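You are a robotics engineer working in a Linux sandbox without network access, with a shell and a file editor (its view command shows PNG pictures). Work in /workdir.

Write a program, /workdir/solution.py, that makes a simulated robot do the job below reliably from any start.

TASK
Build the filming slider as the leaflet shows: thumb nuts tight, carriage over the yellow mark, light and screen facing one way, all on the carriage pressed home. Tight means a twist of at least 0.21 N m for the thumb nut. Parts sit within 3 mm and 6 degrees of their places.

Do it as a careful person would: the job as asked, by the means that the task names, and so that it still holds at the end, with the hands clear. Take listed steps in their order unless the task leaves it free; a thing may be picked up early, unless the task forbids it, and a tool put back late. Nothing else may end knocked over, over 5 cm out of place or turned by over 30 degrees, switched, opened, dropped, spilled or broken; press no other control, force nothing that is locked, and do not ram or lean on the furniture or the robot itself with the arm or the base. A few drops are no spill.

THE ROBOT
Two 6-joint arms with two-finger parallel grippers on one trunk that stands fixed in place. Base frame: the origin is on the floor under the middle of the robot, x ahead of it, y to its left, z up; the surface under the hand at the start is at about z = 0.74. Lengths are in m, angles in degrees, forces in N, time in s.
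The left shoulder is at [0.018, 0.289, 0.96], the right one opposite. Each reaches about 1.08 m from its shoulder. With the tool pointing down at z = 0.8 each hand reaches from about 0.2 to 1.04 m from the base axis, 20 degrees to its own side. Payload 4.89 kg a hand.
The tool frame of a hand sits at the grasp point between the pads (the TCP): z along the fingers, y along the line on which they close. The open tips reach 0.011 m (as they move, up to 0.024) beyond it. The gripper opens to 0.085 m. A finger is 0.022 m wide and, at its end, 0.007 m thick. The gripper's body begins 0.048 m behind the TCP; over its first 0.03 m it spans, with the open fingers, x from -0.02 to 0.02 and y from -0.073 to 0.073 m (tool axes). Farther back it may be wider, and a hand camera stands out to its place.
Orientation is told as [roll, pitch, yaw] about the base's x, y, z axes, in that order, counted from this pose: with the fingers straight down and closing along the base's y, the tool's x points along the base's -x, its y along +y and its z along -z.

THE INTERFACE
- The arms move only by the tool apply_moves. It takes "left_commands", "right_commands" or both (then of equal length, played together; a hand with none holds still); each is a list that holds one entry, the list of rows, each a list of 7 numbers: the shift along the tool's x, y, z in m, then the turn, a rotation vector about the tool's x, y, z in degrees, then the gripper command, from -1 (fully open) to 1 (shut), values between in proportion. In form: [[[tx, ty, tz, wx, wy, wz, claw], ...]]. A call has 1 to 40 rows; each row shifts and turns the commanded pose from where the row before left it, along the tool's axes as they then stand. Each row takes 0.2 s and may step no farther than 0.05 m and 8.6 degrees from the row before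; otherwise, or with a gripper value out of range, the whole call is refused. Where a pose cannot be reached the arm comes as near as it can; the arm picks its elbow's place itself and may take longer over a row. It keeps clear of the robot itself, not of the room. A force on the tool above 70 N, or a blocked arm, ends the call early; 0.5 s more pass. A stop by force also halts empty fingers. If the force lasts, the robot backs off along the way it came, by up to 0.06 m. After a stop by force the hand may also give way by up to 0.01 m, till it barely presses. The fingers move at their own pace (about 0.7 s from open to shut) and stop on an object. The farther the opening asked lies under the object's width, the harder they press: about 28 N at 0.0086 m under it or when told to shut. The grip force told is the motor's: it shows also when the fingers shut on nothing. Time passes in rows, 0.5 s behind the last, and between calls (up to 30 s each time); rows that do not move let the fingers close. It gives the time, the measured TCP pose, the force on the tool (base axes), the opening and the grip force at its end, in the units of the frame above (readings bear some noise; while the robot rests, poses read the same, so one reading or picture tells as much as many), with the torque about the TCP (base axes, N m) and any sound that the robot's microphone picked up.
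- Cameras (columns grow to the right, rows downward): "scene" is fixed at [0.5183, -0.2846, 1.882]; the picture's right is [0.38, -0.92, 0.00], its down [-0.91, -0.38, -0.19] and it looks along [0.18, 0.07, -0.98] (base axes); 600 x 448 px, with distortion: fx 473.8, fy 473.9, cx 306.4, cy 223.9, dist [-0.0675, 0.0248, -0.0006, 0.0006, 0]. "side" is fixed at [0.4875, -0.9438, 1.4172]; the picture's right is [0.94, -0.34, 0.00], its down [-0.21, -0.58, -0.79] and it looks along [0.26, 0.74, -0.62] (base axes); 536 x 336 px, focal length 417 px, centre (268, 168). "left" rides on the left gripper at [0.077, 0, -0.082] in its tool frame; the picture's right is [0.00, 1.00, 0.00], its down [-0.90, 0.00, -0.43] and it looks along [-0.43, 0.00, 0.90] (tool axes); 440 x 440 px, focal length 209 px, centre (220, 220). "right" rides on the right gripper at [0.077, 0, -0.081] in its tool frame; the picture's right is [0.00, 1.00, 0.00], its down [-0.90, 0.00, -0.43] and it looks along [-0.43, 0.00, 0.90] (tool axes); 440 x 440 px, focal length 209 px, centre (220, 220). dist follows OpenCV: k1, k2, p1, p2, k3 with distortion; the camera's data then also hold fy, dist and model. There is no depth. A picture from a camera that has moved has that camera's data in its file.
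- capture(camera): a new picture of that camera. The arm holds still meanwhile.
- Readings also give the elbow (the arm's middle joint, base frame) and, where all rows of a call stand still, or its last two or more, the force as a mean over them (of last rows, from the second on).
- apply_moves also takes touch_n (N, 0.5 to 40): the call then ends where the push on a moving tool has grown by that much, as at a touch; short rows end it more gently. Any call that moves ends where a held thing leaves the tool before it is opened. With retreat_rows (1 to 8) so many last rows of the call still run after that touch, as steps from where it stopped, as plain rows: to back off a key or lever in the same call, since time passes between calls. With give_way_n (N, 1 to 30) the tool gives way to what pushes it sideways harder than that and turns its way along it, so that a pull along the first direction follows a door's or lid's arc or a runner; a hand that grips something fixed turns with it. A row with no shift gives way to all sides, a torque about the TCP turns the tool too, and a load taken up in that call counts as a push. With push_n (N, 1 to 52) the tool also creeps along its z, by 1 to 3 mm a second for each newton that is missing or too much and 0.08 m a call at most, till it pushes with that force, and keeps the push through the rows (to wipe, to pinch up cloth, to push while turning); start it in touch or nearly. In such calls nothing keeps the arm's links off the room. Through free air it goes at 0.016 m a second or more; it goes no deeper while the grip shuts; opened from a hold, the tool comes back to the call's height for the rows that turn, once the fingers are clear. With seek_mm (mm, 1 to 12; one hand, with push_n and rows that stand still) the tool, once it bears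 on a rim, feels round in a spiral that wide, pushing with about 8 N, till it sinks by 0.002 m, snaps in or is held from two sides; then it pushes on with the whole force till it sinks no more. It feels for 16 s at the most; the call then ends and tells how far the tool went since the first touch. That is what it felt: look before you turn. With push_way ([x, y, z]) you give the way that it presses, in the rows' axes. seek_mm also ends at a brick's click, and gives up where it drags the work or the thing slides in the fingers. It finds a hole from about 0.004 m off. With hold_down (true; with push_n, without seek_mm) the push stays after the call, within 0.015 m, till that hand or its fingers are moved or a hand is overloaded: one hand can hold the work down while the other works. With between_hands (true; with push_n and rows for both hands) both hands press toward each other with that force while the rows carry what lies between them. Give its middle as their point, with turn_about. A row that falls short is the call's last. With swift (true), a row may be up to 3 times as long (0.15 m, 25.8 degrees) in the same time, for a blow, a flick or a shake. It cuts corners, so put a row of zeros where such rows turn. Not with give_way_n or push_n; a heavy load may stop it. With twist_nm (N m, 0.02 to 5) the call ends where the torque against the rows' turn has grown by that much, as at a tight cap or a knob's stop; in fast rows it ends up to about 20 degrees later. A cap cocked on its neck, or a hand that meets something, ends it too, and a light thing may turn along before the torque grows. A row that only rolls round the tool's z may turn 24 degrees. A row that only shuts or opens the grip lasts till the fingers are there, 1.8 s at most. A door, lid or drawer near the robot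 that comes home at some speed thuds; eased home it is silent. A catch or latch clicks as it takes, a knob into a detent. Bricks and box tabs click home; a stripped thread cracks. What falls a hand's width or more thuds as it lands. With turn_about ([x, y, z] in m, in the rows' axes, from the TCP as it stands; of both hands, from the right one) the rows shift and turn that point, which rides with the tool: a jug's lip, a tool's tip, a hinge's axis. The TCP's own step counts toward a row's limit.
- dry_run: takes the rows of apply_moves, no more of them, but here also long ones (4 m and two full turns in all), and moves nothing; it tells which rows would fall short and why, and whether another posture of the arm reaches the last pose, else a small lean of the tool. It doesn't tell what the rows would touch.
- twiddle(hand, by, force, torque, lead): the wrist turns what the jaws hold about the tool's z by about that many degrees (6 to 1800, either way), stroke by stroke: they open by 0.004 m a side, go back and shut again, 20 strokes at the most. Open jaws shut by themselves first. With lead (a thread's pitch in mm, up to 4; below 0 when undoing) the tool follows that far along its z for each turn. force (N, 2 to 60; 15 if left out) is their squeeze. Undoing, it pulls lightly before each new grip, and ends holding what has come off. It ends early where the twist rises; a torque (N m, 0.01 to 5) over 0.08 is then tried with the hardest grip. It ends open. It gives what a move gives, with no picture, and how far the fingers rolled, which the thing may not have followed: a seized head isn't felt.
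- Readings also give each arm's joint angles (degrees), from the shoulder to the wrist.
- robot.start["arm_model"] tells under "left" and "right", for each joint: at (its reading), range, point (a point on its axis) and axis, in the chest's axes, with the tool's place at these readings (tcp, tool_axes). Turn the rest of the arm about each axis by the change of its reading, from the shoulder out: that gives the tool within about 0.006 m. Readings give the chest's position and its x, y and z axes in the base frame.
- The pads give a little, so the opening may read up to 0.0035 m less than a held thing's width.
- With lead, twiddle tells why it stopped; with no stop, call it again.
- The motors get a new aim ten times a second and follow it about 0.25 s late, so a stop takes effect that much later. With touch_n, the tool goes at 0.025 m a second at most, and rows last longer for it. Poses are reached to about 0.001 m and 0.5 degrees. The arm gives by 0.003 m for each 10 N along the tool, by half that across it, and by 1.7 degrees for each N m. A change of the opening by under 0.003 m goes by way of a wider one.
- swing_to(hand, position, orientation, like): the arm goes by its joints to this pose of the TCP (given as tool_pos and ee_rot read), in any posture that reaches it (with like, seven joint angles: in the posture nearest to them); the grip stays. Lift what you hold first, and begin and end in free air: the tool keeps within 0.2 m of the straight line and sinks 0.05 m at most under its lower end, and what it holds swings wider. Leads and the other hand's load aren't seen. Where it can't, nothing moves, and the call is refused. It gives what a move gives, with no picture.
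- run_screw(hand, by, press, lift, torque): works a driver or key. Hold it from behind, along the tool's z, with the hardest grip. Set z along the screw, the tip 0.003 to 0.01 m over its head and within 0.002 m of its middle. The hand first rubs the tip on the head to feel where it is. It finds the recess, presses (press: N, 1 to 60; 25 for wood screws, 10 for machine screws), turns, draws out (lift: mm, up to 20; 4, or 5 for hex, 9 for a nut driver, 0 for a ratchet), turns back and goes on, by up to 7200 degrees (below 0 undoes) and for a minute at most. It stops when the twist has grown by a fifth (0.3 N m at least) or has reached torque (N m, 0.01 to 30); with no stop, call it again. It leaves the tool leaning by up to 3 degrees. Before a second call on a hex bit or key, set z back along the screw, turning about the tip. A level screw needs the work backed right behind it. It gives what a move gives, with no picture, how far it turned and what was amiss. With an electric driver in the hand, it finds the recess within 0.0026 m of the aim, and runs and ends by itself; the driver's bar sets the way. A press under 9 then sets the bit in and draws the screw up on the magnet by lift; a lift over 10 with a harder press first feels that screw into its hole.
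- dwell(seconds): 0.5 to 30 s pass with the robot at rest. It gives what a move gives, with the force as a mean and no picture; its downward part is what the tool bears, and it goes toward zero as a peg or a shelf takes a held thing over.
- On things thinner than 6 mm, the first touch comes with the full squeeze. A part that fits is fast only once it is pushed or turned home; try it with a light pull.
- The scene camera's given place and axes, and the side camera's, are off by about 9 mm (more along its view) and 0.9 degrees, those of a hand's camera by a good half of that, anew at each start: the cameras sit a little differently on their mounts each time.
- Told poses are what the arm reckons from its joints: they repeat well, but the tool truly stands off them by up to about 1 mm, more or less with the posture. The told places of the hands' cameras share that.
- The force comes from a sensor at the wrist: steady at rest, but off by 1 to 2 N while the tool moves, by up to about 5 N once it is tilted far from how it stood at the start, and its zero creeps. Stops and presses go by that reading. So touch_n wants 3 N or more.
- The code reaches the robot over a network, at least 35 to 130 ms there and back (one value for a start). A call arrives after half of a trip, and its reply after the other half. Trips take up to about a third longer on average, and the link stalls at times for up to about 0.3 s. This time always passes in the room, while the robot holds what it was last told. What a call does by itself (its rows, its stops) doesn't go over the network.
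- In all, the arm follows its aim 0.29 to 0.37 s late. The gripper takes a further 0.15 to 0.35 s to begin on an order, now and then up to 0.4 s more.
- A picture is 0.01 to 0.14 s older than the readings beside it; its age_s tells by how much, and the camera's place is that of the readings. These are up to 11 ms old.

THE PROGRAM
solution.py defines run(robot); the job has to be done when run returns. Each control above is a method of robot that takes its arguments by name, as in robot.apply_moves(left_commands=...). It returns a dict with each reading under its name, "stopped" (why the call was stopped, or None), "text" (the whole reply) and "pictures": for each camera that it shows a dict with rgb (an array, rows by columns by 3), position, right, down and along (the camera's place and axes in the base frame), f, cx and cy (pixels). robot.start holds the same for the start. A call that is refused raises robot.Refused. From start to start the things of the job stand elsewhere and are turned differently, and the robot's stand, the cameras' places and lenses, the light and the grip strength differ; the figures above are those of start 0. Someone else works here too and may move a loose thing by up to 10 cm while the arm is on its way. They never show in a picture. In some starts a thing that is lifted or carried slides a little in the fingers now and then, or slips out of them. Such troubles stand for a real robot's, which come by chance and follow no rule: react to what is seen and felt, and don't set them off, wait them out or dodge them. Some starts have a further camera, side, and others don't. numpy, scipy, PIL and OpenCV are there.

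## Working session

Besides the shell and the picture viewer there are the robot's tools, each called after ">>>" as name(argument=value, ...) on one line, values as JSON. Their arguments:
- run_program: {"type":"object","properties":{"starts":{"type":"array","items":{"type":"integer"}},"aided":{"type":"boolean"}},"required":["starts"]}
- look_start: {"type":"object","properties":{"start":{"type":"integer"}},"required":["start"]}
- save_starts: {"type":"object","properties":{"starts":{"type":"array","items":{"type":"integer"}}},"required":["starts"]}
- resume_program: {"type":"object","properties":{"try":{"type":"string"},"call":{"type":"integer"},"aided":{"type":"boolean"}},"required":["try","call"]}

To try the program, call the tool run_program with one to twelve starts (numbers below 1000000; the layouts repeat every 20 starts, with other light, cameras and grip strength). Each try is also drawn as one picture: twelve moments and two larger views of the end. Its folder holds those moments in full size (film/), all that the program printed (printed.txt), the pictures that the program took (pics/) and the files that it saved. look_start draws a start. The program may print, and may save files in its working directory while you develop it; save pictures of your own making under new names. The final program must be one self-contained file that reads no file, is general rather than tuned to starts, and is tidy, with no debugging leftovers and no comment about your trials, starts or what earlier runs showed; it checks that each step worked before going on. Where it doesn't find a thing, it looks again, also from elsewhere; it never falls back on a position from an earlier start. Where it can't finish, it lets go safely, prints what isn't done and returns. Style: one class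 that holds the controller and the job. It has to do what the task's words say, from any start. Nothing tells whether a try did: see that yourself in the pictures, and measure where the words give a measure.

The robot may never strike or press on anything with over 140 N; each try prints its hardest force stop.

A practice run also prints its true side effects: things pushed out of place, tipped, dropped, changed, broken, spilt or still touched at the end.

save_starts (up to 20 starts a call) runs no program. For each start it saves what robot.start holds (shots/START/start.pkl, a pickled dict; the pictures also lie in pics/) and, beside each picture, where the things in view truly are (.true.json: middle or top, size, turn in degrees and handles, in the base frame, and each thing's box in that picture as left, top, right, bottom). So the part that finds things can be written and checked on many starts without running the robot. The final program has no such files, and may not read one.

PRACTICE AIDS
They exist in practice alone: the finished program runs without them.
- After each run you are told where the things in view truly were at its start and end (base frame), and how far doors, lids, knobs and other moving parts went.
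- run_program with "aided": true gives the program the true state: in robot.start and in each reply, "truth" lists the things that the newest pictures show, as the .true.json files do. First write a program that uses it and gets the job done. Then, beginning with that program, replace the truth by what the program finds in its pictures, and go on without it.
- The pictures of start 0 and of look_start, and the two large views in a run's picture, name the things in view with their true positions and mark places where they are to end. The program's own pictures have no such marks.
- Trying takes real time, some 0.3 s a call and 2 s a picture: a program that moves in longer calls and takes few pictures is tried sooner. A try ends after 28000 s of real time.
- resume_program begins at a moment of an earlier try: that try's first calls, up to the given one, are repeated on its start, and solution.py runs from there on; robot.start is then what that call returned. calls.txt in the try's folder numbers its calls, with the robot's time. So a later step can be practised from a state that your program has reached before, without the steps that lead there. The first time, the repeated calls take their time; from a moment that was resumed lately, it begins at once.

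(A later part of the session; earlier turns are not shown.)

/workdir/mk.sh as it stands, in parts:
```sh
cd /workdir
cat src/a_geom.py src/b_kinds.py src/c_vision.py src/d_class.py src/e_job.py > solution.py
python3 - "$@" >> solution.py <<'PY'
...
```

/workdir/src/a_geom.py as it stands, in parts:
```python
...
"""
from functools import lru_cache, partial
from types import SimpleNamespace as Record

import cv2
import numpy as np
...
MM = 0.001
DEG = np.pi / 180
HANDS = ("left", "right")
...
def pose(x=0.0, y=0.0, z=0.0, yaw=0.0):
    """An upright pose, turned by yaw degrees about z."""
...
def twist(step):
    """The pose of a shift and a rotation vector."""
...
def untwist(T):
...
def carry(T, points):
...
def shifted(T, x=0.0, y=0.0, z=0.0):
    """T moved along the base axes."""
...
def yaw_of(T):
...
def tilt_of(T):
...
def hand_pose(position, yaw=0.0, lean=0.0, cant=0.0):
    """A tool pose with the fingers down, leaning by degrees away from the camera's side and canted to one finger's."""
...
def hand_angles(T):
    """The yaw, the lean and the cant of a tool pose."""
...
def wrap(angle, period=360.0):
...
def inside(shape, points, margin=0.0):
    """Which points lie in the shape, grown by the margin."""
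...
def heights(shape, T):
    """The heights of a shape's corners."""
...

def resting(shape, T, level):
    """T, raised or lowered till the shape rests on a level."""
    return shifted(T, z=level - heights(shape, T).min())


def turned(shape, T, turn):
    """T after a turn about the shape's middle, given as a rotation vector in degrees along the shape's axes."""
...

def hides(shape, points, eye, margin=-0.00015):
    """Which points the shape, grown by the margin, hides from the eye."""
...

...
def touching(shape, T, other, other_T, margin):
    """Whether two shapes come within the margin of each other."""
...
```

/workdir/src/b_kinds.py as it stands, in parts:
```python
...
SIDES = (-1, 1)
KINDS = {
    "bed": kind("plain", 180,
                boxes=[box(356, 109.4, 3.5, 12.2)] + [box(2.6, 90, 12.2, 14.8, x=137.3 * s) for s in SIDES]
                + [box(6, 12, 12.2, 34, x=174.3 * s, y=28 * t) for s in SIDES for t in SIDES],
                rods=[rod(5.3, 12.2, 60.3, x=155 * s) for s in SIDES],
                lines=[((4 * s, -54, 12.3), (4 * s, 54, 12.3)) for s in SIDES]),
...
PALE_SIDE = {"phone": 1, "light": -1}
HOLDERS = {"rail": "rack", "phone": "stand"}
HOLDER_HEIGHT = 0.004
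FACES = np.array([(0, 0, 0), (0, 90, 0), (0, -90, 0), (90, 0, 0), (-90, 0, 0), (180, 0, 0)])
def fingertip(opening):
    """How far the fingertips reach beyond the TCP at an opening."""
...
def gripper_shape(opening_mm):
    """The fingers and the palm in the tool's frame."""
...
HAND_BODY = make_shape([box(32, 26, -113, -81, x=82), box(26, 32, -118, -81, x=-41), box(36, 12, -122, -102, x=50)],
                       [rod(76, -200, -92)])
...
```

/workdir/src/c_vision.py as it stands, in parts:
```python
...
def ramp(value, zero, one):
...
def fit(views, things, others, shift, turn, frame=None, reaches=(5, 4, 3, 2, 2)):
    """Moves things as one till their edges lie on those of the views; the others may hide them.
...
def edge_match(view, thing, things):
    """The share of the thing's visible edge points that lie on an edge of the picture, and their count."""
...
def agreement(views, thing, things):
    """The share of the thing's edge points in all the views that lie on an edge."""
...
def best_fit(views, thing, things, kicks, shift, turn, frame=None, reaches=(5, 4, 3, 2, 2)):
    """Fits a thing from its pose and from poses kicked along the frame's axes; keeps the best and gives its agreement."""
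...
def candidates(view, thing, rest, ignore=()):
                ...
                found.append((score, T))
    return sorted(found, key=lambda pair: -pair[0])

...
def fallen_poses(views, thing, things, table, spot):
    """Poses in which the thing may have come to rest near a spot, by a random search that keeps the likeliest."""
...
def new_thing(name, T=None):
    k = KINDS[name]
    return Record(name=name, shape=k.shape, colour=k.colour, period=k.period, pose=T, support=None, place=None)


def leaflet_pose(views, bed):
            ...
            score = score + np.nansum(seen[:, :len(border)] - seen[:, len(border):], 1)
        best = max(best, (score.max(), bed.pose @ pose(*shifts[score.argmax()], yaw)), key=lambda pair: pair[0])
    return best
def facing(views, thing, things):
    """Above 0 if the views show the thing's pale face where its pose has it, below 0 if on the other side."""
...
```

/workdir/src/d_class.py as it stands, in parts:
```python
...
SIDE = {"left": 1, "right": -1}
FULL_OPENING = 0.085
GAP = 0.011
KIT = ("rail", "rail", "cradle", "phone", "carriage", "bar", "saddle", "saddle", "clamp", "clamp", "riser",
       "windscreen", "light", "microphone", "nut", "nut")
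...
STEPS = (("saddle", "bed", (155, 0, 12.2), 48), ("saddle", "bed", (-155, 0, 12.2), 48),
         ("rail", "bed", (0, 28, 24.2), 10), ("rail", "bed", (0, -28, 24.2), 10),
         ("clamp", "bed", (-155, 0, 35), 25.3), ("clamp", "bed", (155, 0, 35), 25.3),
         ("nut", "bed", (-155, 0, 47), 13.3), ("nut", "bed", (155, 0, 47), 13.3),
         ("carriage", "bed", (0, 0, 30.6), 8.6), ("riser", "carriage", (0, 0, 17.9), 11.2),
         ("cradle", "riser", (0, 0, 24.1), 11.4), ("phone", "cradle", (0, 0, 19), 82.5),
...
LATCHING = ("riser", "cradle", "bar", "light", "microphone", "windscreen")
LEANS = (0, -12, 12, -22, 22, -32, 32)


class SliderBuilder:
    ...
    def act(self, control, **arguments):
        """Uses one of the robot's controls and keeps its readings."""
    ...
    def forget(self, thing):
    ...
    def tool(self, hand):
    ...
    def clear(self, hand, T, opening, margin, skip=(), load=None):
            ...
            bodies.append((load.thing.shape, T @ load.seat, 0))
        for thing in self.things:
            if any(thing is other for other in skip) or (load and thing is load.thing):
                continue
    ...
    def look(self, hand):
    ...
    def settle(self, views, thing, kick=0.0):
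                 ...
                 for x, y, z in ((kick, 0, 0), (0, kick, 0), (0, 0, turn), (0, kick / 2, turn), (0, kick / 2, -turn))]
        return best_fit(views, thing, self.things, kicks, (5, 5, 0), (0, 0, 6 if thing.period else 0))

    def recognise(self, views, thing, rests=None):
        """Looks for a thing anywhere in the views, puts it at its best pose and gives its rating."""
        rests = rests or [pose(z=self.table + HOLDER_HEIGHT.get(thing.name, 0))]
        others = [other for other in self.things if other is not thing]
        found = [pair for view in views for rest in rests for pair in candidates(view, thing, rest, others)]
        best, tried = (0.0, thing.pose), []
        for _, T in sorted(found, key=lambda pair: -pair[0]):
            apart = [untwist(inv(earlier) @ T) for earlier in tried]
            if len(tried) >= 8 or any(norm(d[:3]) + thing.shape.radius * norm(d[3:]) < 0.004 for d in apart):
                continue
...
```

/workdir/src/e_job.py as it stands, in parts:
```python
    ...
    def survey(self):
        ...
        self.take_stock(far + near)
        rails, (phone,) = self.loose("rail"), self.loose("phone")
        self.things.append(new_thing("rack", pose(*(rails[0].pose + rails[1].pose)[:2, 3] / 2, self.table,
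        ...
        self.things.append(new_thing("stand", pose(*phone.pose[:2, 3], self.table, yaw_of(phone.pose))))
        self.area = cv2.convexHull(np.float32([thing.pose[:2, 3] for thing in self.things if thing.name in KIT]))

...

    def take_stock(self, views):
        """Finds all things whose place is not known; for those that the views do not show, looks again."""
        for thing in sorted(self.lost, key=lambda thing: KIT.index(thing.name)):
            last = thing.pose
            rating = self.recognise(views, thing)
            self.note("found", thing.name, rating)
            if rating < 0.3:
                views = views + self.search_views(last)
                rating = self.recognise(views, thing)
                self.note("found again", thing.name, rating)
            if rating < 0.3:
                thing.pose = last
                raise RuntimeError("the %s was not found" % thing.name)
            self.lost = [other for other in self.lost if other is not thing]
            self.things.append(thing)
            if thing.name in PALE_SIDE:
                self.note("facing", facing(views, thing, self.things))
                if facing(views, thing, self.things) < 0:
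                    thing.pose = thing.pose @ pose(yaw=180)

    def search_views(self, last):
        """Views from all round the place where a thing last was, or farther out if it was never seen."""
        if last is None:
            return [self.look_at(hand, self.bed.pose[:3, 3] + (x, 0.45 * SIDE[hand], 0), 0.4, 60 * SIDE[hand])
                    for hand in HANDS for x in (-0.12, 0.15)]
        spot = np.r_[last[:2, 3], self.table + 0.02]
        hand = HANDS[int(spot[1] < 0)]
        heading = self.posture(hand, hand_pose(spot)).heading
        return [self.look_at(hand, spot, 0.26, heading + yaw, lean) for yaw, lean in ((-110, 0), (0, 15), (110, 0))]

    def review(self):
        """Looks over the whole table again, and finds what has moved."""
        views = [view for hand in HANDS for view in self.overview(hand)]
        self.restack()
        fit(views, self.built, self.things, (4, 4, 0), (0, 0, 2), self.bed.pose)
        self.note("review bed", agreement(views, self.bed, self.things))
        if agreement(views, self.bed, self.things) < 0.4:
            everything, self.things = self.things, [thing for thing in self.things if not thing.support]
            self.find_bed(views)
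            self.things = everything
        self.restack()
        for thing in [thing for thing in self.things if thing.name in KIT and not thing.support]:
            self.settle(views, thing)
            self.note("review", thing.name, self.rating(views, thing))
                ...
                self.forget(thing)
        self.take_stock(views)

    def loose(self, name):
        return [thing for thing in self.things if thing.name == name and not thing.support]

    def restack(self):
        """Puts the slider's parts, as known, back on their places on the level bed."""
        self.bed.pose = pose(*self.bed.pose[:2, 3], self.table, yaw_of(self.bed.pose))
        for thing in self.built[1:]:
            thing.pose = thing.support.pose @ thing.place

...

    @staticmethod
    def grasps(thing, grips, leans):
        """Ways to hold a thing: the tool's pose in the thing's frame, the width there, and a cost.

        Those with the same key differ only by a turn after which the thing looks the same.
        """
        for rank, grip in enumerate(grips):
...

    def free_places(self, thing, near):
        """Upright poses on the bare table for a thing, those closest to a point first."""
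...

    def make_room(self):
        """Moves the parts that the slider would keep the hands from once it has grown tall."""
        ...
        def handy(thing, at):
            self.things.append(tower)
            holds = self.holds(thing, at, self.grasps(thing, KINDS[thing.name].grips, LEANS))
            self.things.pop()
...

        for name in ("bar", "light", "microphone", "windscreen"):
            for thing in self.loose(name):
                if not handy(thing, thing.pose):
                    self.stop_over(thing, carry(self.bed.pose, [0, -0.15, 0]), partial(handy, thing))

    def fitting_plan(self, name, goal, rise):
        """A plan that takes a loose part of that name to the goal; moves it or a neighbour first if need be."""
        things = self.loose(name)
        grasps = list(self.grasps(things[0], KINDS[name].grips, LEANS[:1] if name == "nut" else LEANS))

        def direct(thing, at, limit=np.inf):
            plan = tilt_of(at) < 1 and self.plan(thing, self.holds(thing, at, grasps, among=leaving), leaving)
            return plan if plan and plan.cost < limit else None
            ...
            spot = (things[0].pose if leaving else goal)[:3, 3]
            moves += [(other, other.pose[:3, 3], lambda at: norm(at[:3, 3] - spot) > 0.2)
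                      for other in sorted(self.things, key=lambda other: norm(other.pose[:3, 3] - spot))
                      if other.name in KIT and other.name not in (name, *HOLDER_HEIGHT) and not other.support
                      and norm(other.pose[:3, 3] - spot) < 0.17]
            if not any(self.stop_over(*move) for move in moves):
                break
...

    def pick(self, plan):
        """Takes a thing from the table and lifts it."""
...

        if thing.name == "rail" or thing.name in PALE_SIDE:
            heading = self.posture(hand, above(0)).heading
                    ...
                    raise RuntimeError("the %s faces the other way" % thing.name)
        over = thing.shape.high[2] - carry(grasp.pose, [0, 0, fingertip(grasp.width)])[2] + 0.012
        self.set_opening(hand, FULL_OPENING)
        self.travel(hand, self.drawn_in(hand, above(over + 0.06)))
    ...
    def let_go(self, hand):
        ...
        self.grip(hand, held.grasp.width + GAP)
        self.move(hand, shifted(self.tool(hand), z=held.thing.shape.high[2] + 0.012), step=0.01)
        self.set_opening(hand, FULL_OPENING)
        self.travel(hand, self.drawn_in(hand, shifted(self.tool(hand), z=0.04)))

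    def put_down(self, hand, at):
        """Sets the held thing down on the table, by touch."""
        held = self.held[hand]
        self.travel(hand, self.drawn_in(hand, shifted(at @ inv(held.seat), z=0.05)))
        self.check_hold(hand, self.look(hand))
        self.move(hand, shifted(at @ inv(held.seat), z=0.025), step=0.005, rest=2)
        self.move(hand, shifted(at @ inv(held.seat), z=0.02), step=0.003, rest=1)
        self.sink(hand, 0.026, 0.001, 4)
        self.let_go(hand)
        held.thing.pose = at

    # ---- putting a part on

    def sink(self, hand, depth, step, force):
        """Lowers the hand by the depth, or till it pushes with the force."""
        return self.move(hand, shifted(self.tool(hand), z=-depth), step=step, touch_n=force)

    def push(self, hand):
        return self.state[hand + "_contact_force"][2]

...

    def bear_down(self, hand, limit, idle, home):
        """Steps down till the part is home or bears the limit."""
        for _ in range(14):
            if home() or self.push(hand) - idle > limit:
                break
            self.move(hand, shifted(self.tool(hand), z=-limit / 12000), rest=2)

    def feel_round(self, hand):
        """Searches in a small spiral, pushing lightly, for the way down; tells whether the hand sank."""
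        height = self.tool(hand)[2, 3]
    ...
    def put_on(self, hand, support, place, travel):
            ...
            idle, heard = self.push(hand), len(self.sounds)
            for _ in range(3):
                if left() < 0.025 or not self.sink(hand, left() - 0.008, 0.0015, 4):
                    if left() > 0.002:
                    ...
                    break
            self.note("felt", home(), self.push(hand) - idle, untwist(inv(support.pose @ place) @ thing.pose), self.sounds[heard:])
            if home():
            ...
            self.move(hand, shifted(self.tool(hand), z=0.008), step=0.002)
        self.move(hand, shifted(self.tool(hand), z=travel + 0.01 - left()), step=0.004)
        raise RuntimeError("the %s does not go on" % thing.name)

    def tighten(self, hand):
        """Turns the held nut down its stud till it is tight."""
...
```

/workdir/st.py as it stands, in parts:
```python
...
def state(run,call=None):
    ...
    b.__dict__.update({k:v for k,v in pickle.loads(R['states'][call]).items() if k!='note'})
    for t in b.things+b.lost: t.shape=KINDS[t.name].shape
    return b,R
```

```bash
cd /workdir && cat > ed.py <<'E'
def sub(path, old, new):
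    s=open(path).read()
    assert s.count(old)==1, (path, old[:70], s.count(old))
    open(path,'w').write(s.replace(old,new))
def between(path, start, end, new):
    s=open(path).read()
    assert s.count(start)==1, (path,start,s.count(start))
    a=s.index(start); b=s.index(end,a+1) if end else len(s)
    open(path,'w').write(s[:a]+new+s[b:])
E
python3 - <<'E'
exec(open('/workdir/ed.py').read())
sub('src/a_geom.py','from functools import lru_cache, partial\n','from functools import lru_cache, partial\nfrom itertools import islice, product\nfrom operator import itemgetter\n')
sub('src/a_geom.py','''def resting(shape, T, level):
    """T, raised or lowered till the shape rests on a level."""
    return shifted(T, z=level - heights(shape, T).min())


''','')
sub('src/a_geom.py','''def hides(shape''','''def levelled(shape, T, level):
    """The pose nearest to T in which the shape lies square on a level surface."""
    up = T[2, :3]
    face = np.sign(up) * (np.arange(3) == np.abs(up).argmax())
    axis = np.cross(face, up)
    T = turned(shape, T, axis / max(norm(axis), 1e-9) * np.arctan2(norm(axis), face @ up) / DEG)
    return shifted(T, z=level - heights(shape, T).min())


def hides(shape''')
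open('src/b_kinds.py','a').write('''

def with_turns(name, T, width, key, cost):
    """A grasp, and those that differ from it only by a turn after which the thing looks the same."""
    return [Record(pose=pose(yaw=turn) @ T @ pose(z=-fingertip(width)), width=width, key=key, cost=cost)
            for turn in range(0, 360, KINDS[name].period or 20)]


@lru_cache(maxsize=None)
def fitting_grasps(name):
    """Ways to hold a part so that it can be put on: the tool's pose in its frame, the width there and a cost."""
    grasps = []
    for (rank, grip), flip, lean in product(enumerate(KINDS[name].grips), (0, 180) if KINDS[name].period == 360 else (0,),
                                            (0,) if name == "nut" else (0, -12, 12, -22, 22, -32, 32)):
        height = grip.tip + 0.011 * abs(np.sin((grip.lean + lean) * DEG))
        tips = pose(yaw=grip.yaw + flip) @ hand_pose([-grip.aside, 0, height], 0, grip.lean + lean)
        grasps += with_turns(name, tips, grip.width, (rank, flip, lean), 1.5 * rank)
    return grasps


@lru_cache(maxsize=None)
def spare_grasps(name):
    """Ways to hold a part from all sides; the more of the pads lies on it, the less they cost."""
    shape, grasps = KINDS[name].shape, []
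    pad = MM * np.mgrid[-10:11:2, 0:1, -17:0:2].reshape(3, -1).T
    for (rank, grip), flip, lean, depth in product(enumerate(KINDS[name].spare), (0, 180), np.arange(0, 360, 7.5),
                                                   (-7, -3, 0, 3, 9)):
        tips = grip.frame @ hand_pose([0, 0, 0], flip, lean) @ pose(z=depth * MM)
        cover = min(inside(shape, carry(tips, pad + (0, s * (grip.width / 2 - MM), 0))).mean() for s in SIDES)
        T, width = tips @ pose(z=-fingertip(grip.width)), round(grip.width / MM)
        bodies = ((gripper_shape(width + 4), 0.0008), (gripper_shape(width + 12), 0.0008), (HAND_BODY, 0.012))
        if cover > 0.08 and not any(touching(body, T, shape, np.eye(4), margin) for body, margin in bodies):
            grasps += with_turns(name, tips, grip.width, (rank, flip, lean, depth), 1.5 * rank + 1.5 / cover)
    return grasps
''')

# ---------------- class
sub('src/d_class.py','LEANS = (0, -12, 12, -22, 22, -32, 32)\n','ATTEMPTS = 6\n')
sub('src/d_class.py','''        for thing in self.things:
            if any(thing is other for other in skip)''','''        if any(heights(shape, at).min() < self.table + min(margin, 0.01) - 0.0002 for shape, at, _ in bodies):
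            return False
        for thing in self.things:
            if any(thing is other for other in skip)''')
sub('src/d_class.py','''        return best_fit(views, thing, self.things, kicks, (5, 5, 0), (0, 0, 6 if thing.period else 0))
''','''        turns = thing.period or 10 < tilt_of(thing.pose) < 170
        return best_fit(views, thing, self.things, kicks, (5, 5, 0), (0, 0, 6 if turns else 0))

    def rests(self, thing, faces):
        """Poses in which the thing lies on the table, over the origin, after each of some turns."""
        poses = [twist(np.r_[0, 0, 0, DEG * face]) @ pose(*-thing.shape.middle) for face in faces]
        return [levelled(thing.shape, T, self.table) for T in poses]
''')
between('src/d_class.py','''    def recognise(''','''        others = [other''','''    def recognise(self, views, thing, rests=()):
        """Looks for a thing anywhere in the views, standing or in one of the rests; puts it at its best pose
        and gives its rating."""
        rests = [pose(z=self.table + HOLDER_HEIGHT * (thing.name in HOLDERS)), *rests]
''')
s=open('src/d_class.py').read()
s=s.replace('''        for _, T in sorted(found, key=lambda pair: -pair[0]):''','''        for _, T in sorted(found, key=itemgetter(0), reverse=True):''').replace('len(tried) >= 8 or','len(tried) > 6 + len(rests) or').replace('key=lambda pair: pair[0]','key=itemgetter(0)')
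s=s.rstrip('\n')+'''

    def locate(self, views, thing, guesses, last):
        """Fits a thing in any pose from each of the guesses; puts it at the best pose and gives its rating.

        Of poses that look alike, the one turned least from the last known pose is taken.
        """
        def tried(T, free=True):
            thing.pose = T
            best_fit(views, thing, self.things, [], 4, 5) if free else self.settle(views, thing)
            merit = self.rating(views, thing) - 0.01 * norm(untwist(inv(last) @ thing.pose)[3:]) + 0.03 * (not free)
            if thing.name in PALE_SIDE:
                merit += 0.06 * np.clip(facing(views, thing, self.things), -1, 1)
            return merit, thing.pose

        _, T = max(map(tried, guesses), key=itemgetter(0))
        merit, T = max((tried(turned(thing.shape, T, flip)) for flip in 180 * np.eye(4, 3)), key=itemgetter(0))
        if thing.name == "rail":
            T = turned(thing.shape, T, (-np.arctan2(T[2, 1], T[2, 2]) / DEG, 0, 0))
        levels = self.table + HOLDER_HEIGHT * np.arange(1 + (thing.name in HOLDERS))
        squared = [tried(levelled(thing.shape, T, level), free=False) for level in levels]
        _, thing.pose = max([(merit, T), *squared], key=itemgetter(0))
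        return self.rating(views, thing)

'''
open('src/d_class.py','w').write(s)

J='src/e_job.py'
s=open(J).read().replace('key=lambda pair: pair[0]','key=itemgetter(0)'); open(J,'w').write(s)
s=open('src/c_vision.py').read().replace('key=lambda pair: pair[0]','key=itemgetter(0)').replace('sorted(found, key=lambda pair: -pair[0])','found'); open('src/c_vision.py','w').write(s)
between(J,'''        rails, (phone,) = self.loose''','''        self.area = cv2''','''        self.things += [new_thing(name) for name in HOLDERS.values()]
        self.place_holders()
''')
between(J,'''    def take_stock(''','''    def review(''','''    def take_stock(self, views):
        """Finds all things whose place is not known; for those that the views do not show, looks again."""
        for thing in sorted(self.lost, key=lambda thing: KIT.index(thing.name)):
            if thing.pose is not None:
                self.hunt(views, thing)
            elif self.recognise(views, thing) < 0.3:
                views = views + [self.look_at(hand, self.bed.pose[:3, 3] + (x, 0.45 * SIDE[hand], 0), 0.4,
                                              60 * SIDE[hand]) for hand in HANDS for x in (-0.12, 0.15)]
                if self.recognise(views, thing) < 0.3:
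                    raise RuntimeError("the %s was not found" % thing.name)
            self.note("found", thing.name, self.rating(views, thing))
            self.lost = [other for other in self.lost if other is not thing]
            self.things.append(thing)
            if thing.name in PALE_SIDE and self.stands(thing) and facing(views, thing, self.things) < 0:
                thing.pose = thing.pose @ pose(yaw=180)

    def hunt(self, views, thing):
        """Looks for a thing that has fallen or been moved: all over the table, then closely and in any pose."""
        last = thing.pose
        guesses = [last]
        if self.recognise(views, thing, self.rests(thing, FACES)) > 0.12:
            guesses.insert(0, thing.pose)
        self.note("hunt", thing.name, self.rating(views, thing) if len(guesses) > 1 else 0, thing.pose[:3, 3], last[:3, 3])
        spots = [carry(T, thing.shape.middle) for T in guesses]
        for spot in spots + [(spots[-1] + self.bed.pose[:3, 3]) / 2]:
            spot = np.r_[spot[:2], self.table + 0.02]
            hand = HANDS[int(spot[1] < 0)]
            heading = self.posture(hand, hand_pose(spot)).heading
            close = [self.look_at(hand, spot, 0.24, heading + yaw, lean) for yaw, lean in ((-110, 0), (0, 15), (110, 0))]
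            rating = self.locate(close, thing, guesses + fallen_poses(close, thing, self.things, self.table, spot), last)
            self.note("located", rating, agreement(close, thing, self.things), carry(thing.pose, thing.shape.middle), thing.pose[2, :3], heights(thing.shape, thing.pose).min() - self.table)
            if rating > 0.3:
                return
        thing.pose = last
        raise RuntimeError("the %s was not found again" % thing.name)

    def place_holders(self):
        """Puts the rack and the stand where the parts that they hold are."""
        for name, holder in HOLDERS.items():
            poses = [thing.pose for thing in self.loose(name)
                     if self.stands(thing) and thing.pose[2, 3] > self.table + HOLDER_HEIGHT / 2]
            if len(poses) == KIT.count(name):
                self.loose(holder)[0].pose = pose(*np.mean(poses, 0)[:2, 3], self.table, yaw_of(poses[0]))

''')
sub(J,'''        for thing in [thing for thing in self.things if thing.name in KIT and not thing.support]:
            self.settle''','''        for thing in self.loose(*KIT):
            self.settle''')
sub(J,'''        self.take_stock(views)

    def loose(self, name):
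        return [thing for thing in self.things if thing.name == name and not thing.support]
''','''        self.take_stock(views)
        self.place_holders()

    def loose(self, *names):
        return [thing for thing in self.things if thing.name in names and not thing.support]

    def stands(self, thing):
        """Whether a thing is upright on the table or in its holder."""
        return tilt_of(thing.pose) < 0.5 and thing.pose[2, 3] < self.table + HOLDER_HEIGHT + MM
''')
between(J,'''    @staticmethod
    def grasps(''','''    @staticmethod
    def plan(''','''    def practicable(self, at, grasp):
        """Whether a grasp on a thing at a pose leaves the hand upright enough and above the table."""
        T = at @ grasp.pose
        if T[2, 2] > -0.46 or abs(T[2, 1]) > 0.57:
            return False
        return min(heights(body, T).min() - room for body, room in
                   ((HAND_BODY, 0.006), (gripper_shape(round(grasp.width / MM)), 0.001))) > self.table

    def strain(self, hand, thing, at, grasp, rise):
        """How awkward it is to hold the thing at a pose and to rise from there; infinite if it cannot be done."""
        T, opening = at @ grasp.pose, grasp.width + GAP
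        if not (self.reaches(hand, T) and self.reaches(hand, shifted(T, z=rise))):
            return np.inf
        way = [shifted(T, z=z) for z in np.linspace(0, rise, 4)]
        if not all(self.clear(hand, step, opening, 0.001, [thing]) for step in way):
            return np.inf
        if any(touching(body, step, thing.shape, at, room) for step in way
               for body, room in ((HAND_BODY, 0.012), (gripper_shape(round(opening / MM)), 0))):
            return np.inf
        posture = self.posture(hand, way[-1])
        cramped = not self.clear(hand, T, opening, 0.007, [thing])
        return (5 * cramped + np.abs(hand_angles(T)[1:]).sum() / 2 + (posture.roll / 70) ** 2
                + 8 * ramp(posture.spare, 0.08, 0) + abs(posture.heading) / 30)

    def holds(self, thing, at, grasps, rise=None, among=None):
        """For each hand and key, the easiest grasp on the thing at a pose, with its cost."""
        best, rise = {}, rise or np.ptp(heights(thing.shape, at)) + 0.02
        for grasp, hand in product(grasps, HANDS):
            if (among is None or (hand, grasp.key) in among) and self.practicable(at, grasp):
                cost = grasp.cost + self.strain(hand, thing, at, grasp, rise)
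                if cost < best.get((hand, grasp.key), (np.inf,))[0]:
                    best[hand, grasp.key] = cost, grasp
        return best

''')
between(J,'''    def free_places(''','''    def make_room(''','''    def free_places(self, thing, near, rest):
        """Poses on the bare table for a thing that lies as rest tells, those closest to a point first."""
        corners = self.area[:, 0]
        spots = np.mgrid[corners[:, 0].min():corners[:, 0].max():0.03, corners[:, 1].min():corners[:, 1].max():0.03]
        for spot in sorted(spots.reshape(2, -1).T, key=lambda spot: norm(spot - near[:2])):
            if cv2.pointPolygonTest(self.area, tuple(map(float, spot)), False) > 0:
                for yaw in range(0, (thing.period or 1) if tilt_of(rest) < 1 else 360, 45):
                    at = pose(*spot, 0, yaw) @ rest
                    if not any(touching(thing.shape, at, other.shape, other.pose, 0.018)
                               for other in self.things if other is not thing):
                        yield at

    def grasps_for(self, thing, rests):
        """The spare grasps with which a thing can be set down in one of some rests."""
        grasps = spare_grasps(thing.name)
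        keys = {grasp.key for grasp in grasps for rest in rests if self.practicable(rest, grasp)}
        return [grasp for grasp in grasps if grasp.key in keys]

    def stop_over(self, thing, near, suits, rest=None):
        """Takes a thing to a free place on the table that suits, and tells whether there was a way to."""
        rest = self.rests(thing, FACES)[0] if rest is None else rest
        grasps = self.grasps_for(thing, [rest])
        taking = dict(sorted(self.holds(thing, thing.pose, grasps).items(), key=lambda item: item[1][0])[:40])
        for at in islice(self.free_places(thing, near, rest), 900 * bool(taking)):
            plan = suits(at) and self.plan(thing, taking, self.holds(thing, at, grasps, among=taking))
            if plan:
                self.note("RELAY", thing.name, plan.hand, hand_angles(thing.pose @ plan.turn @ plan.grasp.pose), hand_angles(at @ plan.grasp.pose), plan.grasp.key, plan.grasp.cost, at[:2, 3], at[2, :3])
                self.pick(plan)
                self.put_down(plan.hand, at)
                return True
        return False

    def set_upright(self, thing):
        """Brings a fallen thing back onto its underside, on the table; by way of one of its ends if need be."""
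        upright, *ends = self.rests(thing, FACES[[0, 1, 2] if KINDS[thing.name].grips[0].yaw == 0 else [0, 3, 4]])

        def leads_on(grasps, at):
            return any(self.practicable(at, grasp) and self.strain(hand, thing, at, grasp, 0.06) < 45
                       for grasp in grasps for hand in HANDS)

        for _ in range(4):
            middle = carry(thing.pose, thing.shape.middle)
            same = levelled(thing.shape, shifted(thing.pose, *-middle), self.table)
            if self.stop_over(thing, middle, lambda at: True):
                return
            if not any(self.stop_over(thing, middle, partial(leads_on, self.grasps_for(thing, onward)[::3]), rest)
                       for rest, onward in [(end, [upright]) for end in ends] + [(same, [upright, *ends])]):
                break
        raise RuntimeError("the %s cannot be set upright" % thing.name)

''')
sub(J,"self.holds(thing, at, self.grasps(thing, KINDS[thing.name].grips, LEANS))","self.holds(thing, at, fitting_grasps(thing.name))")
sub(J,'''        for name in ("bar", "light", "microphone", "windscreen"):
            for thing in self.loose(name):
                if not handy(thing, thing.pose):
                    self.stop_over(thing, carry(self.bed.pose, [0, -0.15, 0]), partial(handy, thing))
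''','''        for thing in self.loose("bar", "light", "microphone", "windscreen"):
            if not handy(thing, thing.pose):
                self.stop_over(thing, carry(self.bed.pose, [0, -0.15, 0]), partial(handy, thing))
''')
sub(J,'''        things = self.loose(name)
        grasps = list(self.grasps(things[0], KINDS[name].grips, LEANS[:1] if name == "nut" else LEANS))
''','''        things, grasps = self.loose(name), fitting_grasps(name)
''')
sub(J,"plan = tilt_of(at) < 1 and self.plan(","plan = self.plan(")
between(J,'''            moves += [(other, other.pose''','''            if not any(self.stop_over(*move)''','''            moves += [(other, other.pose[:3, 3], lambda at: norm(at[:3, 3] - spot) > 0.2)
                      for other in sorted(self.loose(*KIT), key=lambda other: norm(other.pose[:3, 3] - spot))
                      if other.name not in (name, *HOLDERS) and norm(other.pose[:3, 3] - spot) < 0.17]
''')
sub(J,'''        if thing.name == "rail" or thing.name in PALE_SIDE:''','''        if thing.name in ("rail", *PALE_SIDE) and self.stands(thing):''')
sub(J,'''        over = thing.shape.high[2] - carry(grasp.pose, [0, 0, fingertip(grasp.width)])[2] + 0.012
''','''        over = self.overtop(thing, above(0), grasp.width)
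''')
sub(J,'''    def pick(self, plan):''','''    @staticmethod
    def overtop(thing, T, opening):
        """How far the tool has to rise from a pose for its fingers to be above a thing."""
        return heights(thing.shape, thing.pose).max() - heights(gripper_shape(round(opening / MM)), T).min() + 0.01

    def pick(self, plan):''')
sub(J,'''        self.move(hand, shifted(self.tool(hand), z=held.thing.shape.high[2] + 0.012), step=0.01)
''','''        rise = self.overtop(held.thing, self.tool(hand), held.grasp.width) + 0.005
        self.move(hand, shifted(self.tool(hand), z=rise), step=0.01)
''')
between(J,'''    def put_down(''','''    # ---- putting a part on''','''    def put_down(self, hand, at):
        """Sets the held thing down, by touch."""
        held = self.held[hand]

        def above(height):
            return shifted(at @ inv(held.seat), z=height)

        self.travel(hand, self.drawn_in(hand, above(0.05)))
        self.check_hold(hand, self.look(hand))
        self.move(hand, above(0.025), step=0.005, rest=2)
        self.move(hand, above(0.02), step=0.003, rest=1)
        self.sink(hand, 0.026, 0.001, 3.5)
        if held.thing.name == "phone" and held.thing.pose[2, 3] > at[2, 3] + 0.008:
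            self.feel_round(hand)
        self.note("put down", untwist(inv(at) @ held.thing.pose))
        held.thing.pose = shifted(at, *(held.thing.pose - at)[:2, 3])
        self.let_go(hand)

''')
between(J,'''    def bear_down(''','''    def feel_round(''','''    def bear_down(self, hand, limit, idle, home):
        """Steps down till the part is home, bears the limit or is found to slide freely."""
        height = self.tool(hand)[2, 3]
        for _ in range(14):
            if home() or self.push(hand) - idle > limit or self.tool(hand)[2, 3] < height - 0.004:
                break
            self.move(hand, shifted(self.tool(hand), z=-limit / 12000), rest=2)

''')
between(J,'''            for _ in range(3):
                if left() < 0.025''','''            self.note("felt"''','''            for _ in range(5):
                if left() < 0.025 or not self.sink(hand, left() - 0.008, 0.0015, 4):
                    if left() > 0.002:
                        self.sink(hand, left() - 0.0015, 0.0005, 3.5)
                self.note("down", untwist(inv(support.pose @ place) @ thing.pose), self.sounds[heard:])
                self.bear_down(hand, 10 if sturdy else 5.5 + attempt, idle, home)
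                self.note("pressed", home(), self.push(hand) - idle, untwist(inv(support.pose @ place) @ thing.pose), self.sounds[heard:])
                caught = not home() and self.push(hand) - idle > 3
                if caught and (sturdy or attempt):
                    caught = not self.feel_round(hand)
                if caught or home() or left() < -0.004:
                    break
''')
sub(J,'''        self.move(hand, shifted(self.tool(hand), z=travel + 0.01 - left()), step=0.004)
        raise''','''        raise''')
between(J,'''    def tighten(''',None,'''    def tighten(self, hand, goal):
        """Turns the held nut down its stud till it is tight; takes it off again if it binds on the way."""
        held, self.held[hand] = self.held[hand], None
        for _ in range(7):
            self.act("twiddle", hand=hand, by=1800, force=15, torque=0.3, lead=1.0)
            if self.state["stopped"]:
                break
        held.thing.pose = pose(*carry(self.tool(hand), held.seat[:3, 3]))
        self.note("tight", self.state["stopped"], held.thing.pose[2, 3] - goal[2, 3])
        if "rose to the torque" in (self.state["stopped"] or "") and held.thing.pose[2, 3] < goal[2, 3] + 0.003:
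            held.thing.tight = True
            self.held[hand] = Record(**{**vars(held), "width": 0})
            return
        for _ in range(7):
            self.act("twiddle", hand=hand, by=-1800, force=25, lead=-1.0)
            if self.opening(hand) < held.width + 0.002:
                self.set_opening(hand, 0)
                self.held[hand] = held
                break
        raise RuntimeError("the nut did not come tight")

    def inspect(self, hand, thing, support, place):
        """Checks in a picture that a part sits in its place, and counts it as built if it does."""
        view = self.look(hand)
        thing.support, thing.place = support, place.copy()
        self.built.append(thing)
        try:
            self.gauge(view, support)
            fit([view], [thing], self.things, 2, 2, thing.pose)
            self.note("placed", thing.name, untwist(inv(support.pose @ place) @ thing.pose), edge_match(view, thing, self.things))
            if not sits_at(thing, support.pose @ place) or edge_match(view, thing, self.things)[0] < 0.45:
                raise RuntimeError("the %s does not sit in its place" % thing.name)
        except RuntimeError:
            thing.support = None
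            self.forget(self.built.pop())
            raise
        self.restack()

    def take_step(self, name, under, at, travel):
        """Does one step of the leaflet."""
        support, place, travel = self.part(under), pose(*MM * np.array(at)), travel * MM
        for thing in self.loose(name):
            if sits_at(thing, support.pose @ place):
                thing.support, thing.place = support, place
                self.built.append(thing)
                return
        for thing in self.loose(*KIT):
            if not self.stands(thing):
                self.set_upright(thing)
        if name == "cradle":
            self.make_room()
        plan = self.fitting_plan(name, support.pose @ place, travel + 0.02)
        hand = plan.hand
        self.note("STEP", name, hand, hand_angles(plan.thing.pose @ plan.turn @ plan.grasp.pose), plan.cost)
        self.pick(plan)
        self.put_on(hand, support, place, travel)
        if name == "nut":
            self.tighten(hand, support.pose @ place)
        self.let_go(hand)
        self.inspect(hand, plan.thing, support, place)

    # ---- the whole job

    def unlatched(self):
        """How many of the joints on the carriage have not snapped home, or have popped open since."""
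        return len(LATCHING) - self.sounds.count("snap") + self.sounds.count("pop")

    def off_mark(self):
        """How far along the rails the carriage is from the yellow mark."""
        return self.part("carriage").place[0, 3]

    def press_home(self, thing):
        """Takes hold of a built part, draws it and the carriage to the mark, and presses it till it snaps."""
        def open_way(hand, grasp):
            way = [thing.pose @ grasp.pose @ pose(z=-back) for back in (0, 0.02, 0.04, 0.08)]
            return all(self.reaches(hand, T) and self.clear(hand, T, grasp.width + 0.016, 0.001, [thing]) for T in way)

        def cost(option):
            hand, grasp = option
            T = thing.pose @ grasp.pose
            return grasp.cost + 20 * abs(grasp.pose[1, 1]) + self.posture(hand, T).roll / 10 + 20 * T[2, 2]

        options = product(HANDS, [grasp for grasp in spare_grasps(thing.name) if self.practicable(thing.pose, grasp)])
        hand, grasp = next((option for option in sorted(options, key=cost) if open_way(*option)), (None, None))
        if not hand:
            return
        self.note("REGRIP", thing.name, hand, hand_angles(thing.pose @ grasp.pose), grasp.key, grasp.cost)
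        self.set_opening(hand, FULL_OPENING)
        self.travel(hand, thing.pose @ grasp.pose @ pose(z=-0.08))
        self.gauge(self.look(hand), thing)
        self.set_opening(hand, grasp.width + 0.016)
        self.move(hand, thing.pose @ grasp.pose @ pose(z=-0.04), step=0.01, rest=2)
        if self.move(hand, thing.pose @ grasp.pose, step=0.004, touch_n=6):
            raise RuntimeError("the fingers met something beside the %s" % thing.name)
        self.move(hand, thing.pose @ grasp.pose)
        idle, unlatched = self.push(hand), self.unlatched()
        self.grip(hand, grasp.width - 0.005 if thing.name == "windscreen" else 0)
        if abs(self.off_mark()) > MM:
            self.move(hand, shifted(thing.pose @ grasp.pose, *-self.off_mark() * self.bed.pose[:3, 0]), step=0.001)
        self.bear_down(hand, 4, idle, lambda: self.unlatched() < max(unlatched, 1))
        self.note("regripped", self.unlatched(), self.push(hand) - idle)
        self.grip(hand, grasp.width + 0.016)
        self.move(hand, self.tool(hand) @ pose(z=-0.08), step=0.01)
        self.gauge(self.look(hand), thing)

    def faults(self):
        """Looks at the slider from the front and tells what is amiss."""
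        middle = carry(self.part("cradle").pose, [0, 0, 0.03])
        view = self.look_at(HANDS[int(middle[1] < 0)], middle, 0.26, yaw_of(self.bed.pose) + 90, 65)
        self.gauge(view, self.bed)
        self.note("final", self.off_mark(), [facing([view], self.part(name), self.things) for name in PALE_SIDE], [edge_match(view, thing, self.things)[0] for thing in self.built])
        checks = {"the carriage is not over the mark": abs(self.off_mark()) > 0.0015,
                  "a part on the carriage is not pressed home": self.unlatched() > 0,
                  "a nut is not tight": not all(thing.tight for thing in self.built if thing.name == "nut"),
                  "light and screen do not face one way":
                      np.prod([facing([view], self.part(name), self.things) for name in PALE_SIDE]) < -0.1}
        return [fault for fault, found in checks.items() if found]

    def finish(self):
        """Checks the built slider, and puts right what can be."""
        for name in (*LATCHING, "riser"):
            if self.unlatched() > 0:
                self.press_home(self.part(name))
        for _ in range(3):
            faults = self.faults()
            if abs(self.off_mark()) <= 0.0015:
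                break
            self.press_home(self.part("riser"))
        return faults

    def free_hands(self):
        """Takes the hands out from among the things, and puts back what they hold."""
        for hand in HANDS:
            if self.held[hand]:
                self.move(hand, self.drawn_in(hand, shifted(self.tool(hand), z=0.09)), step=0.005)
                self.put_down(hand, self.held[hand].origin)
            elif not self.clear(hand, self.tool(hand), FULL_OPENING, 0.022):
                opening = min(self.opening(hand) + GAP, FULL_OPENING)
                self.grip(hand, opening)
                ways = [[self.drawn_in(hand, shifted(self.tool(hand), *far * way)) for far in (0.02, 0.04, 0.06, 0.08)]
                        for way in (np.array([0, 0, 1]), -self.tool(hand)[:3, 2])]
                way = max(ways, key=lambda way: sum(self.clear(hand, T, opening, 0) for T in way))
                self.move(hand, *way, step=0.01)
            self.grip(hand, FULL_OPENING)

    def persist(self, work, *arguments):
        """Does a piece of work; after a mishap, frees the hands, looks round and tries again."""
        for attempt in range(ATTEMPTS):
            try:
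                if attempt:
                    self.free_hands()
                    if self.area is not None:
                        self.review()
                return work(*arguments)
            except (RuntimeError, self.robot.Refused) as mishap:
                print("Mishap:", mishap)
                self.note("MISHAP", mishap)
                self.checkpoint()
        raise RuntimeError("gave up after %d attempts" % ATTEMPTS)

    def withdraw(self):
        """Leaves both hands empty, open and clear of the work."""
        for hand in HANDS:
            try:
                self.free_hands()
                self.fly(hand, self.home(hand))
            except (RuntimeError, self.robot.Refused) as mishap:
                print("Mishap:", mishap)
                held, self.held[hand] = self.held[hand], None
                if held:
                    self.sink(hand, self.tool(hand)[2, 3] - self.table, 0.004, 4)
                self.grip(hand, FULL_OPENING)
                self.move(hand, shifted(self.tool(hand), z=0.15), step=0.01, touch_n=10)

    def build(self):
        """Does the whole job and tells how it went."""
        try:
            if not self.things:
                self.persist(self.survey)
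            for step in STEPS[len(self.built) - 1:]:
                self.checkpoint()
                self.persist(self.take_step, *step)
            self.checkpoint()
            faults = self.persist(self.finish)
        except RuntimeError as reason:
            missing = [name for name, *_ in STEPS[len(self.built) - 1:]]
            faults = [str(reason), "still to put on: " + ", ".join(missing) if missing else "the last check is missing"]
        self.withdraw()
        print("Not done: " + "; ".join(faults) if faults else "The slider is built.")
''')
sub('src/c_vision.py','pose=T, support=None, place=None)\n','''pose=T, support=None, place=None,
                  tight=False)


def sits_at(thing, goal):
    """Whether a thing is within 2.5 mm and 5 degrees of a pose, or of one that looks the same."""
    error = inv(goal) @ thing.pose
    turn = abs(wrap(yaw_of(error), thing.period)) if thing.period else 0
    return norm(error[:3, 3]) < 0.0025 and max(tilt_of(error), turn) < 5
''')
E
cat t24.py; cat dev2.py | head -20
```

```text
exec(open('st.py').read()); exec(open('t20.py').read().split("\n",1)[1])
for run in sys.argv[1:]:
    R=record(run); b,R=state(run,min(R['states'])); dry(b,run)
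import json,glob,sys,pickle,time
for _f in ('a_geom','b_kinds','c_vision'): exec(compile(open(f'/workdir/src/{_f}.py').read(),_f,'exec'))
from PIL import Image
TM=np.eye(4);TM[:3,:3]=np.array([[0,1,0],[-.9025,0,-.4307],[-.4307,0,.9025]]).T;TM[:3,3]=[.0768,0,-.0815]
def load(f,opening=85,mount=np.eye(4)):
    j=json.load(open(f[:-4]+'.json'))
    C=np.eye(4); M=np.array([j['right'],j['down'],j['along']]).T
    U,_,V=np.linalg.svd(M); C[:3,:3]=U@V; C[:3,3]=j['position']
    rgb=np.array(Image.open(f).convert('RGB'))
    v=Record(name=f.split('/')[-1][:-4],hand='left' if 'left' in f else 'right',told=C,camera=C@mount,rgb=rgb,channels=edge_channels(rgb),f=j['f'],centre=np.array([j['cx'],j['cy']])-0.5,tool=C@inv(TM),gripper=gripper_shape(opening))
    v.open=~grow(silhouette(v,v.gripper,v.tool),6)
    t=tints(rgb);v.colours=colour_maps(t-table_tint(t,v.open))
    return v
def overlay(v,things,allthings=None,half=None,centre=None,N=600):
    pts=[visible_edges(v,t,allthings or things)[1] for t in things]
    p=np.vstack(pts)
    if centre is None: centre=(pts[0].min(0)+pts[0].max(0))/2 if len(pts[0]) else np.array([220,220])
    if half is None: half=(pts[0].max(0)-pts[0].min(0)).max()/2+12 if len(pts[0]) else 100
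    z=N/(2*half)
    M=np.array([[z,0,N/2-z*centre[0]],[0,z,N/2-z*centre[1]]])
```

```bash
cd /workdir && python3 - <<'E'
exec(open('/workdir/ed.py').read())
sub('src/e_job.py','''            self.held[hand] = Record(**{**vars(held), "width": 0})
''','''            self.held[hand] = held
''')
sub('src/e_job.py',"yaw_of(self.bed.pose) + 90, 65)","yaw_of(self.bed.pose) + 90, 42)")
E
cat t20.py; grep -h -B2 "^tight" runs/017_start*/log.txt | grep twidd | awk '{print $17,$18,$19,$20}' | head -20
```

```text
exec(open('dev3.py').read())
np.set_printoptions(suppress=True,precision=2,linewidth=150)
def fromtruth(n,back=0.24):
    b=SliderBuilder(Fake(n)); b.note=lambda *a:None
    tr=truth(n); b.lost=[]
    for x in tr:
        name=NAMES.get(x['name'])
        if not name: continue
        t=b.bed if name=='bed' else new_thing(name)
        yaw=x['yaw'] if name!='bed' else wrap(x['yaw']+90,180)-90
        t.pose=pose(*x['centre'][:2],0.74+HOLDER_HEIGHT.get(name,0),yaw); b.things.append(t)
    rails=b.loose('rail'); ph=b.loose('phone')
    b.area = cv2.convexHull(np.float32([thing.pose[:2, 3] for thing in b.things if thing.name in KIT]))
    if len(rails)==2: b.things.append(new_thing("rack", pose(*(rails[0].pose + rails[1].pose)[:2, 3] / 2, 0.74,yaw_of(rails[0].pose))))
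    if ph: b.things.append(new_thing("stand", pose(*ph[0].pose[:2, 3], 0.74, yaw_of(ph[0].pose))))
    l=new_thing('leaflet',b.bed.pose@pose(0.08,back)@LEAFLET_SLOPE); b.things+=[l,new_thing('prop',b.bed.pose@pose(0.08,back))]
    return b
def dry(b,n):
    out=[]; hold={}
    b.pick=lambda p: hold.update(t=p.thing,g=p.grasp,hand=p.hand)
    def pd(hand,at):
        out.append('[relay %s %s lean %.0f key %s to %s %.0f]'%(hold['t'].name,hand[0],hand_angles(hold['g'].pose)[1],hold['g'].key,at[:2,3],yaw_of(at))); hold['t'].pose=at
    b.put_down=pd; t0=time.time()
    for name, under, at, travel in STEPS:
        support=b.part(under)
        place, travel = pose(*MM * np.array(at)), travel * MM
        if not b.loose(name) or support is None: continue
        try:
            if name=='cradle': b.make_room()
            p=b.fitting_plan(name,support.pose@place,travel+0.02); t=p.thing
            if p.cost>14: out.append('%s:%s%.0f(%.0f)'%(name,p.hand[0],hand_angles(p.grasp.pose)[1],p.cost))
        except RuntimeError: t=b.loose(name)[0]; out.append(name+':NONE')
        t.support,t.place=support,place; b.built.append(t); b.restack()
    print(n,b.bed.pose[:2,3],'%.0fs'%(time.time()-t0),' '.join(out),flush=True)
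if __name__=='__main__':
  for n in map(int,sys.argv[1:]): dry(fromtruth(n),n)
F (-0.5 -0.4 0)
F (-0.7 0.8 0.2)
F (-0.7 0.3 0.7)
F (-1 -0.4 0.2)
F (1.2 0.6 -0.2)
F (0.9 -0.1 -0.6)
F (-0.5 -0.1 -0.1)
F (-1.3 0.1 0)
F (0.7 -1.7 -0.2)
F (-0.3 0.2 -0.6)
F (0 0.5 -0.3)
F (-0.6 0 -1)
```

```bash
cd /workdir && for r in runs/017_start{1,5,6,9,13,17}; do awk '/STEP nut/{f=1} f&&/grasped/{print "grasp z", z; f=0} /apply/{match($0,/\(0\.[0-9]+ -?0\.[0-9]+ 0\.[0-9]+\)/); z=substr($0,RSTART,RLENGTH)} /twidd.*rose/{match($0,/\(0\.[0-9]+ -?0\.[0-9]+ 0\.[0-9]+\)/); print "end", substr($0,RSTART,RLENGTH)}' $r/log.txt | tr -d '()' | awk '/grasp/{g=$5} /end/{printf "%.1f ", ($4-g-0.047)*1000}'; done; echo
sed -i 's/HOLDER_HEIGHT.get(name,0)/HOLDER_HEIGHT*(name in HOLDERS)/' t20.py
sed -i 's/for t in b.things+b.lost: t.shape=KINDS\[t.name\].shape/for t in b.things+b.lost: t.shape=KINDS[t.name].shape; t.tight=getattr(t,"tight",True)/' st.py
cat > t25.py <<'E'
exec(open('dev3.py').read())
for name in sorted(set(KIT)):
    t=time.time(); g=spare_grasps(name)
    keys={x.key for x in g}
    print(name,len(g),len(keys),[sum(k[0]==r for k in keys) for r in range(len(KINDS[name].spare))],'%.1fs'%(time.time()-t))
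E
python3 t25.py & python3 t24.py 017_start0 017_start9 017_start13 017_start17 017_start1 017_start4 017_start5 017_start6; wait
```

```text
-0.0 1.4 2.0 -0.2 5.2 3.8 3.1 3.6 2.5 3.1 0.9 3.0 
bar 1255 1255 [296, 20, 292, 323, 324] 1.9s
carriage 420 210 [58, 42, 18, 92] 1.4s
clamp 2516 1258 [416, 480, 362] 1.4s
cradle 1534 767 [200, 290, 277] 1.8s
light 790 790 [310, 480] 0.9s
microphone 12348 686 [424, 262] 1.0s
nut 6912 384 [384] 0.5s
phone 580 580 [304, 276] 0.9s
rail 744 372 [168, 204] 0.7s
riser 2880 1440 [480, 480, 480] 1.5s
saddle 2416 1208 [436, 396, 376] 1.0s
windscreen 7992 444 [444] 0.7s
017_start0 [ 0.8  -0.12] 24s saddle:l32(45) clamp:r0(15) riser:r12(18) [relay bar r lean 0 key (0, 0, np.float64(0.0), 3) to [0.68 0.11] 0] cradle:r-8(20) [relay light l lean 7 key (1, 180, np.float64(7.5), 9) to [0.77 0.11] 0] microphone:l22(26) windscreen:l22(32)
017_start9 [ 0.72 -0.05] 14s [relay bar r lean 0 key (1, 0, np.float64(0.0), 3) to [ 0.55 -0.2 ] 0] cradle:r-8(21)
017_start13 [ 0.63 -0.18] 27s saddle:r22(29) clamp:r22(34) [relay cradle r lean 0 key (1, 180, np.float64(0.0), -7) to [ 0.55 -0.4 ] 0] cradle:r-8(20)
017_start17 [ 0.73 -0.09] 30s saddle:l12(26) [relay nut l lean 0 key (0, 0, np.float64(0.0), 0) to [0.83 0.01] 0] nut:r0(15) cradle:r-8(21)
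017_start1 [ 0.75 -0.03] 15s saddle:l12(23) clamp:r0(15) cradle:r-8(21) bar:l0(18) microphone:l12(17)
017_start4 [ 0.64 -0.02] 17s cradle:r-8(21)
017_start5 [ 0.66 -0.17] 18s cradle:r-8(21) microphone:l12(15)
017_start6 [ 0.62 -0.06] 18s cradle:r-8(22)
```

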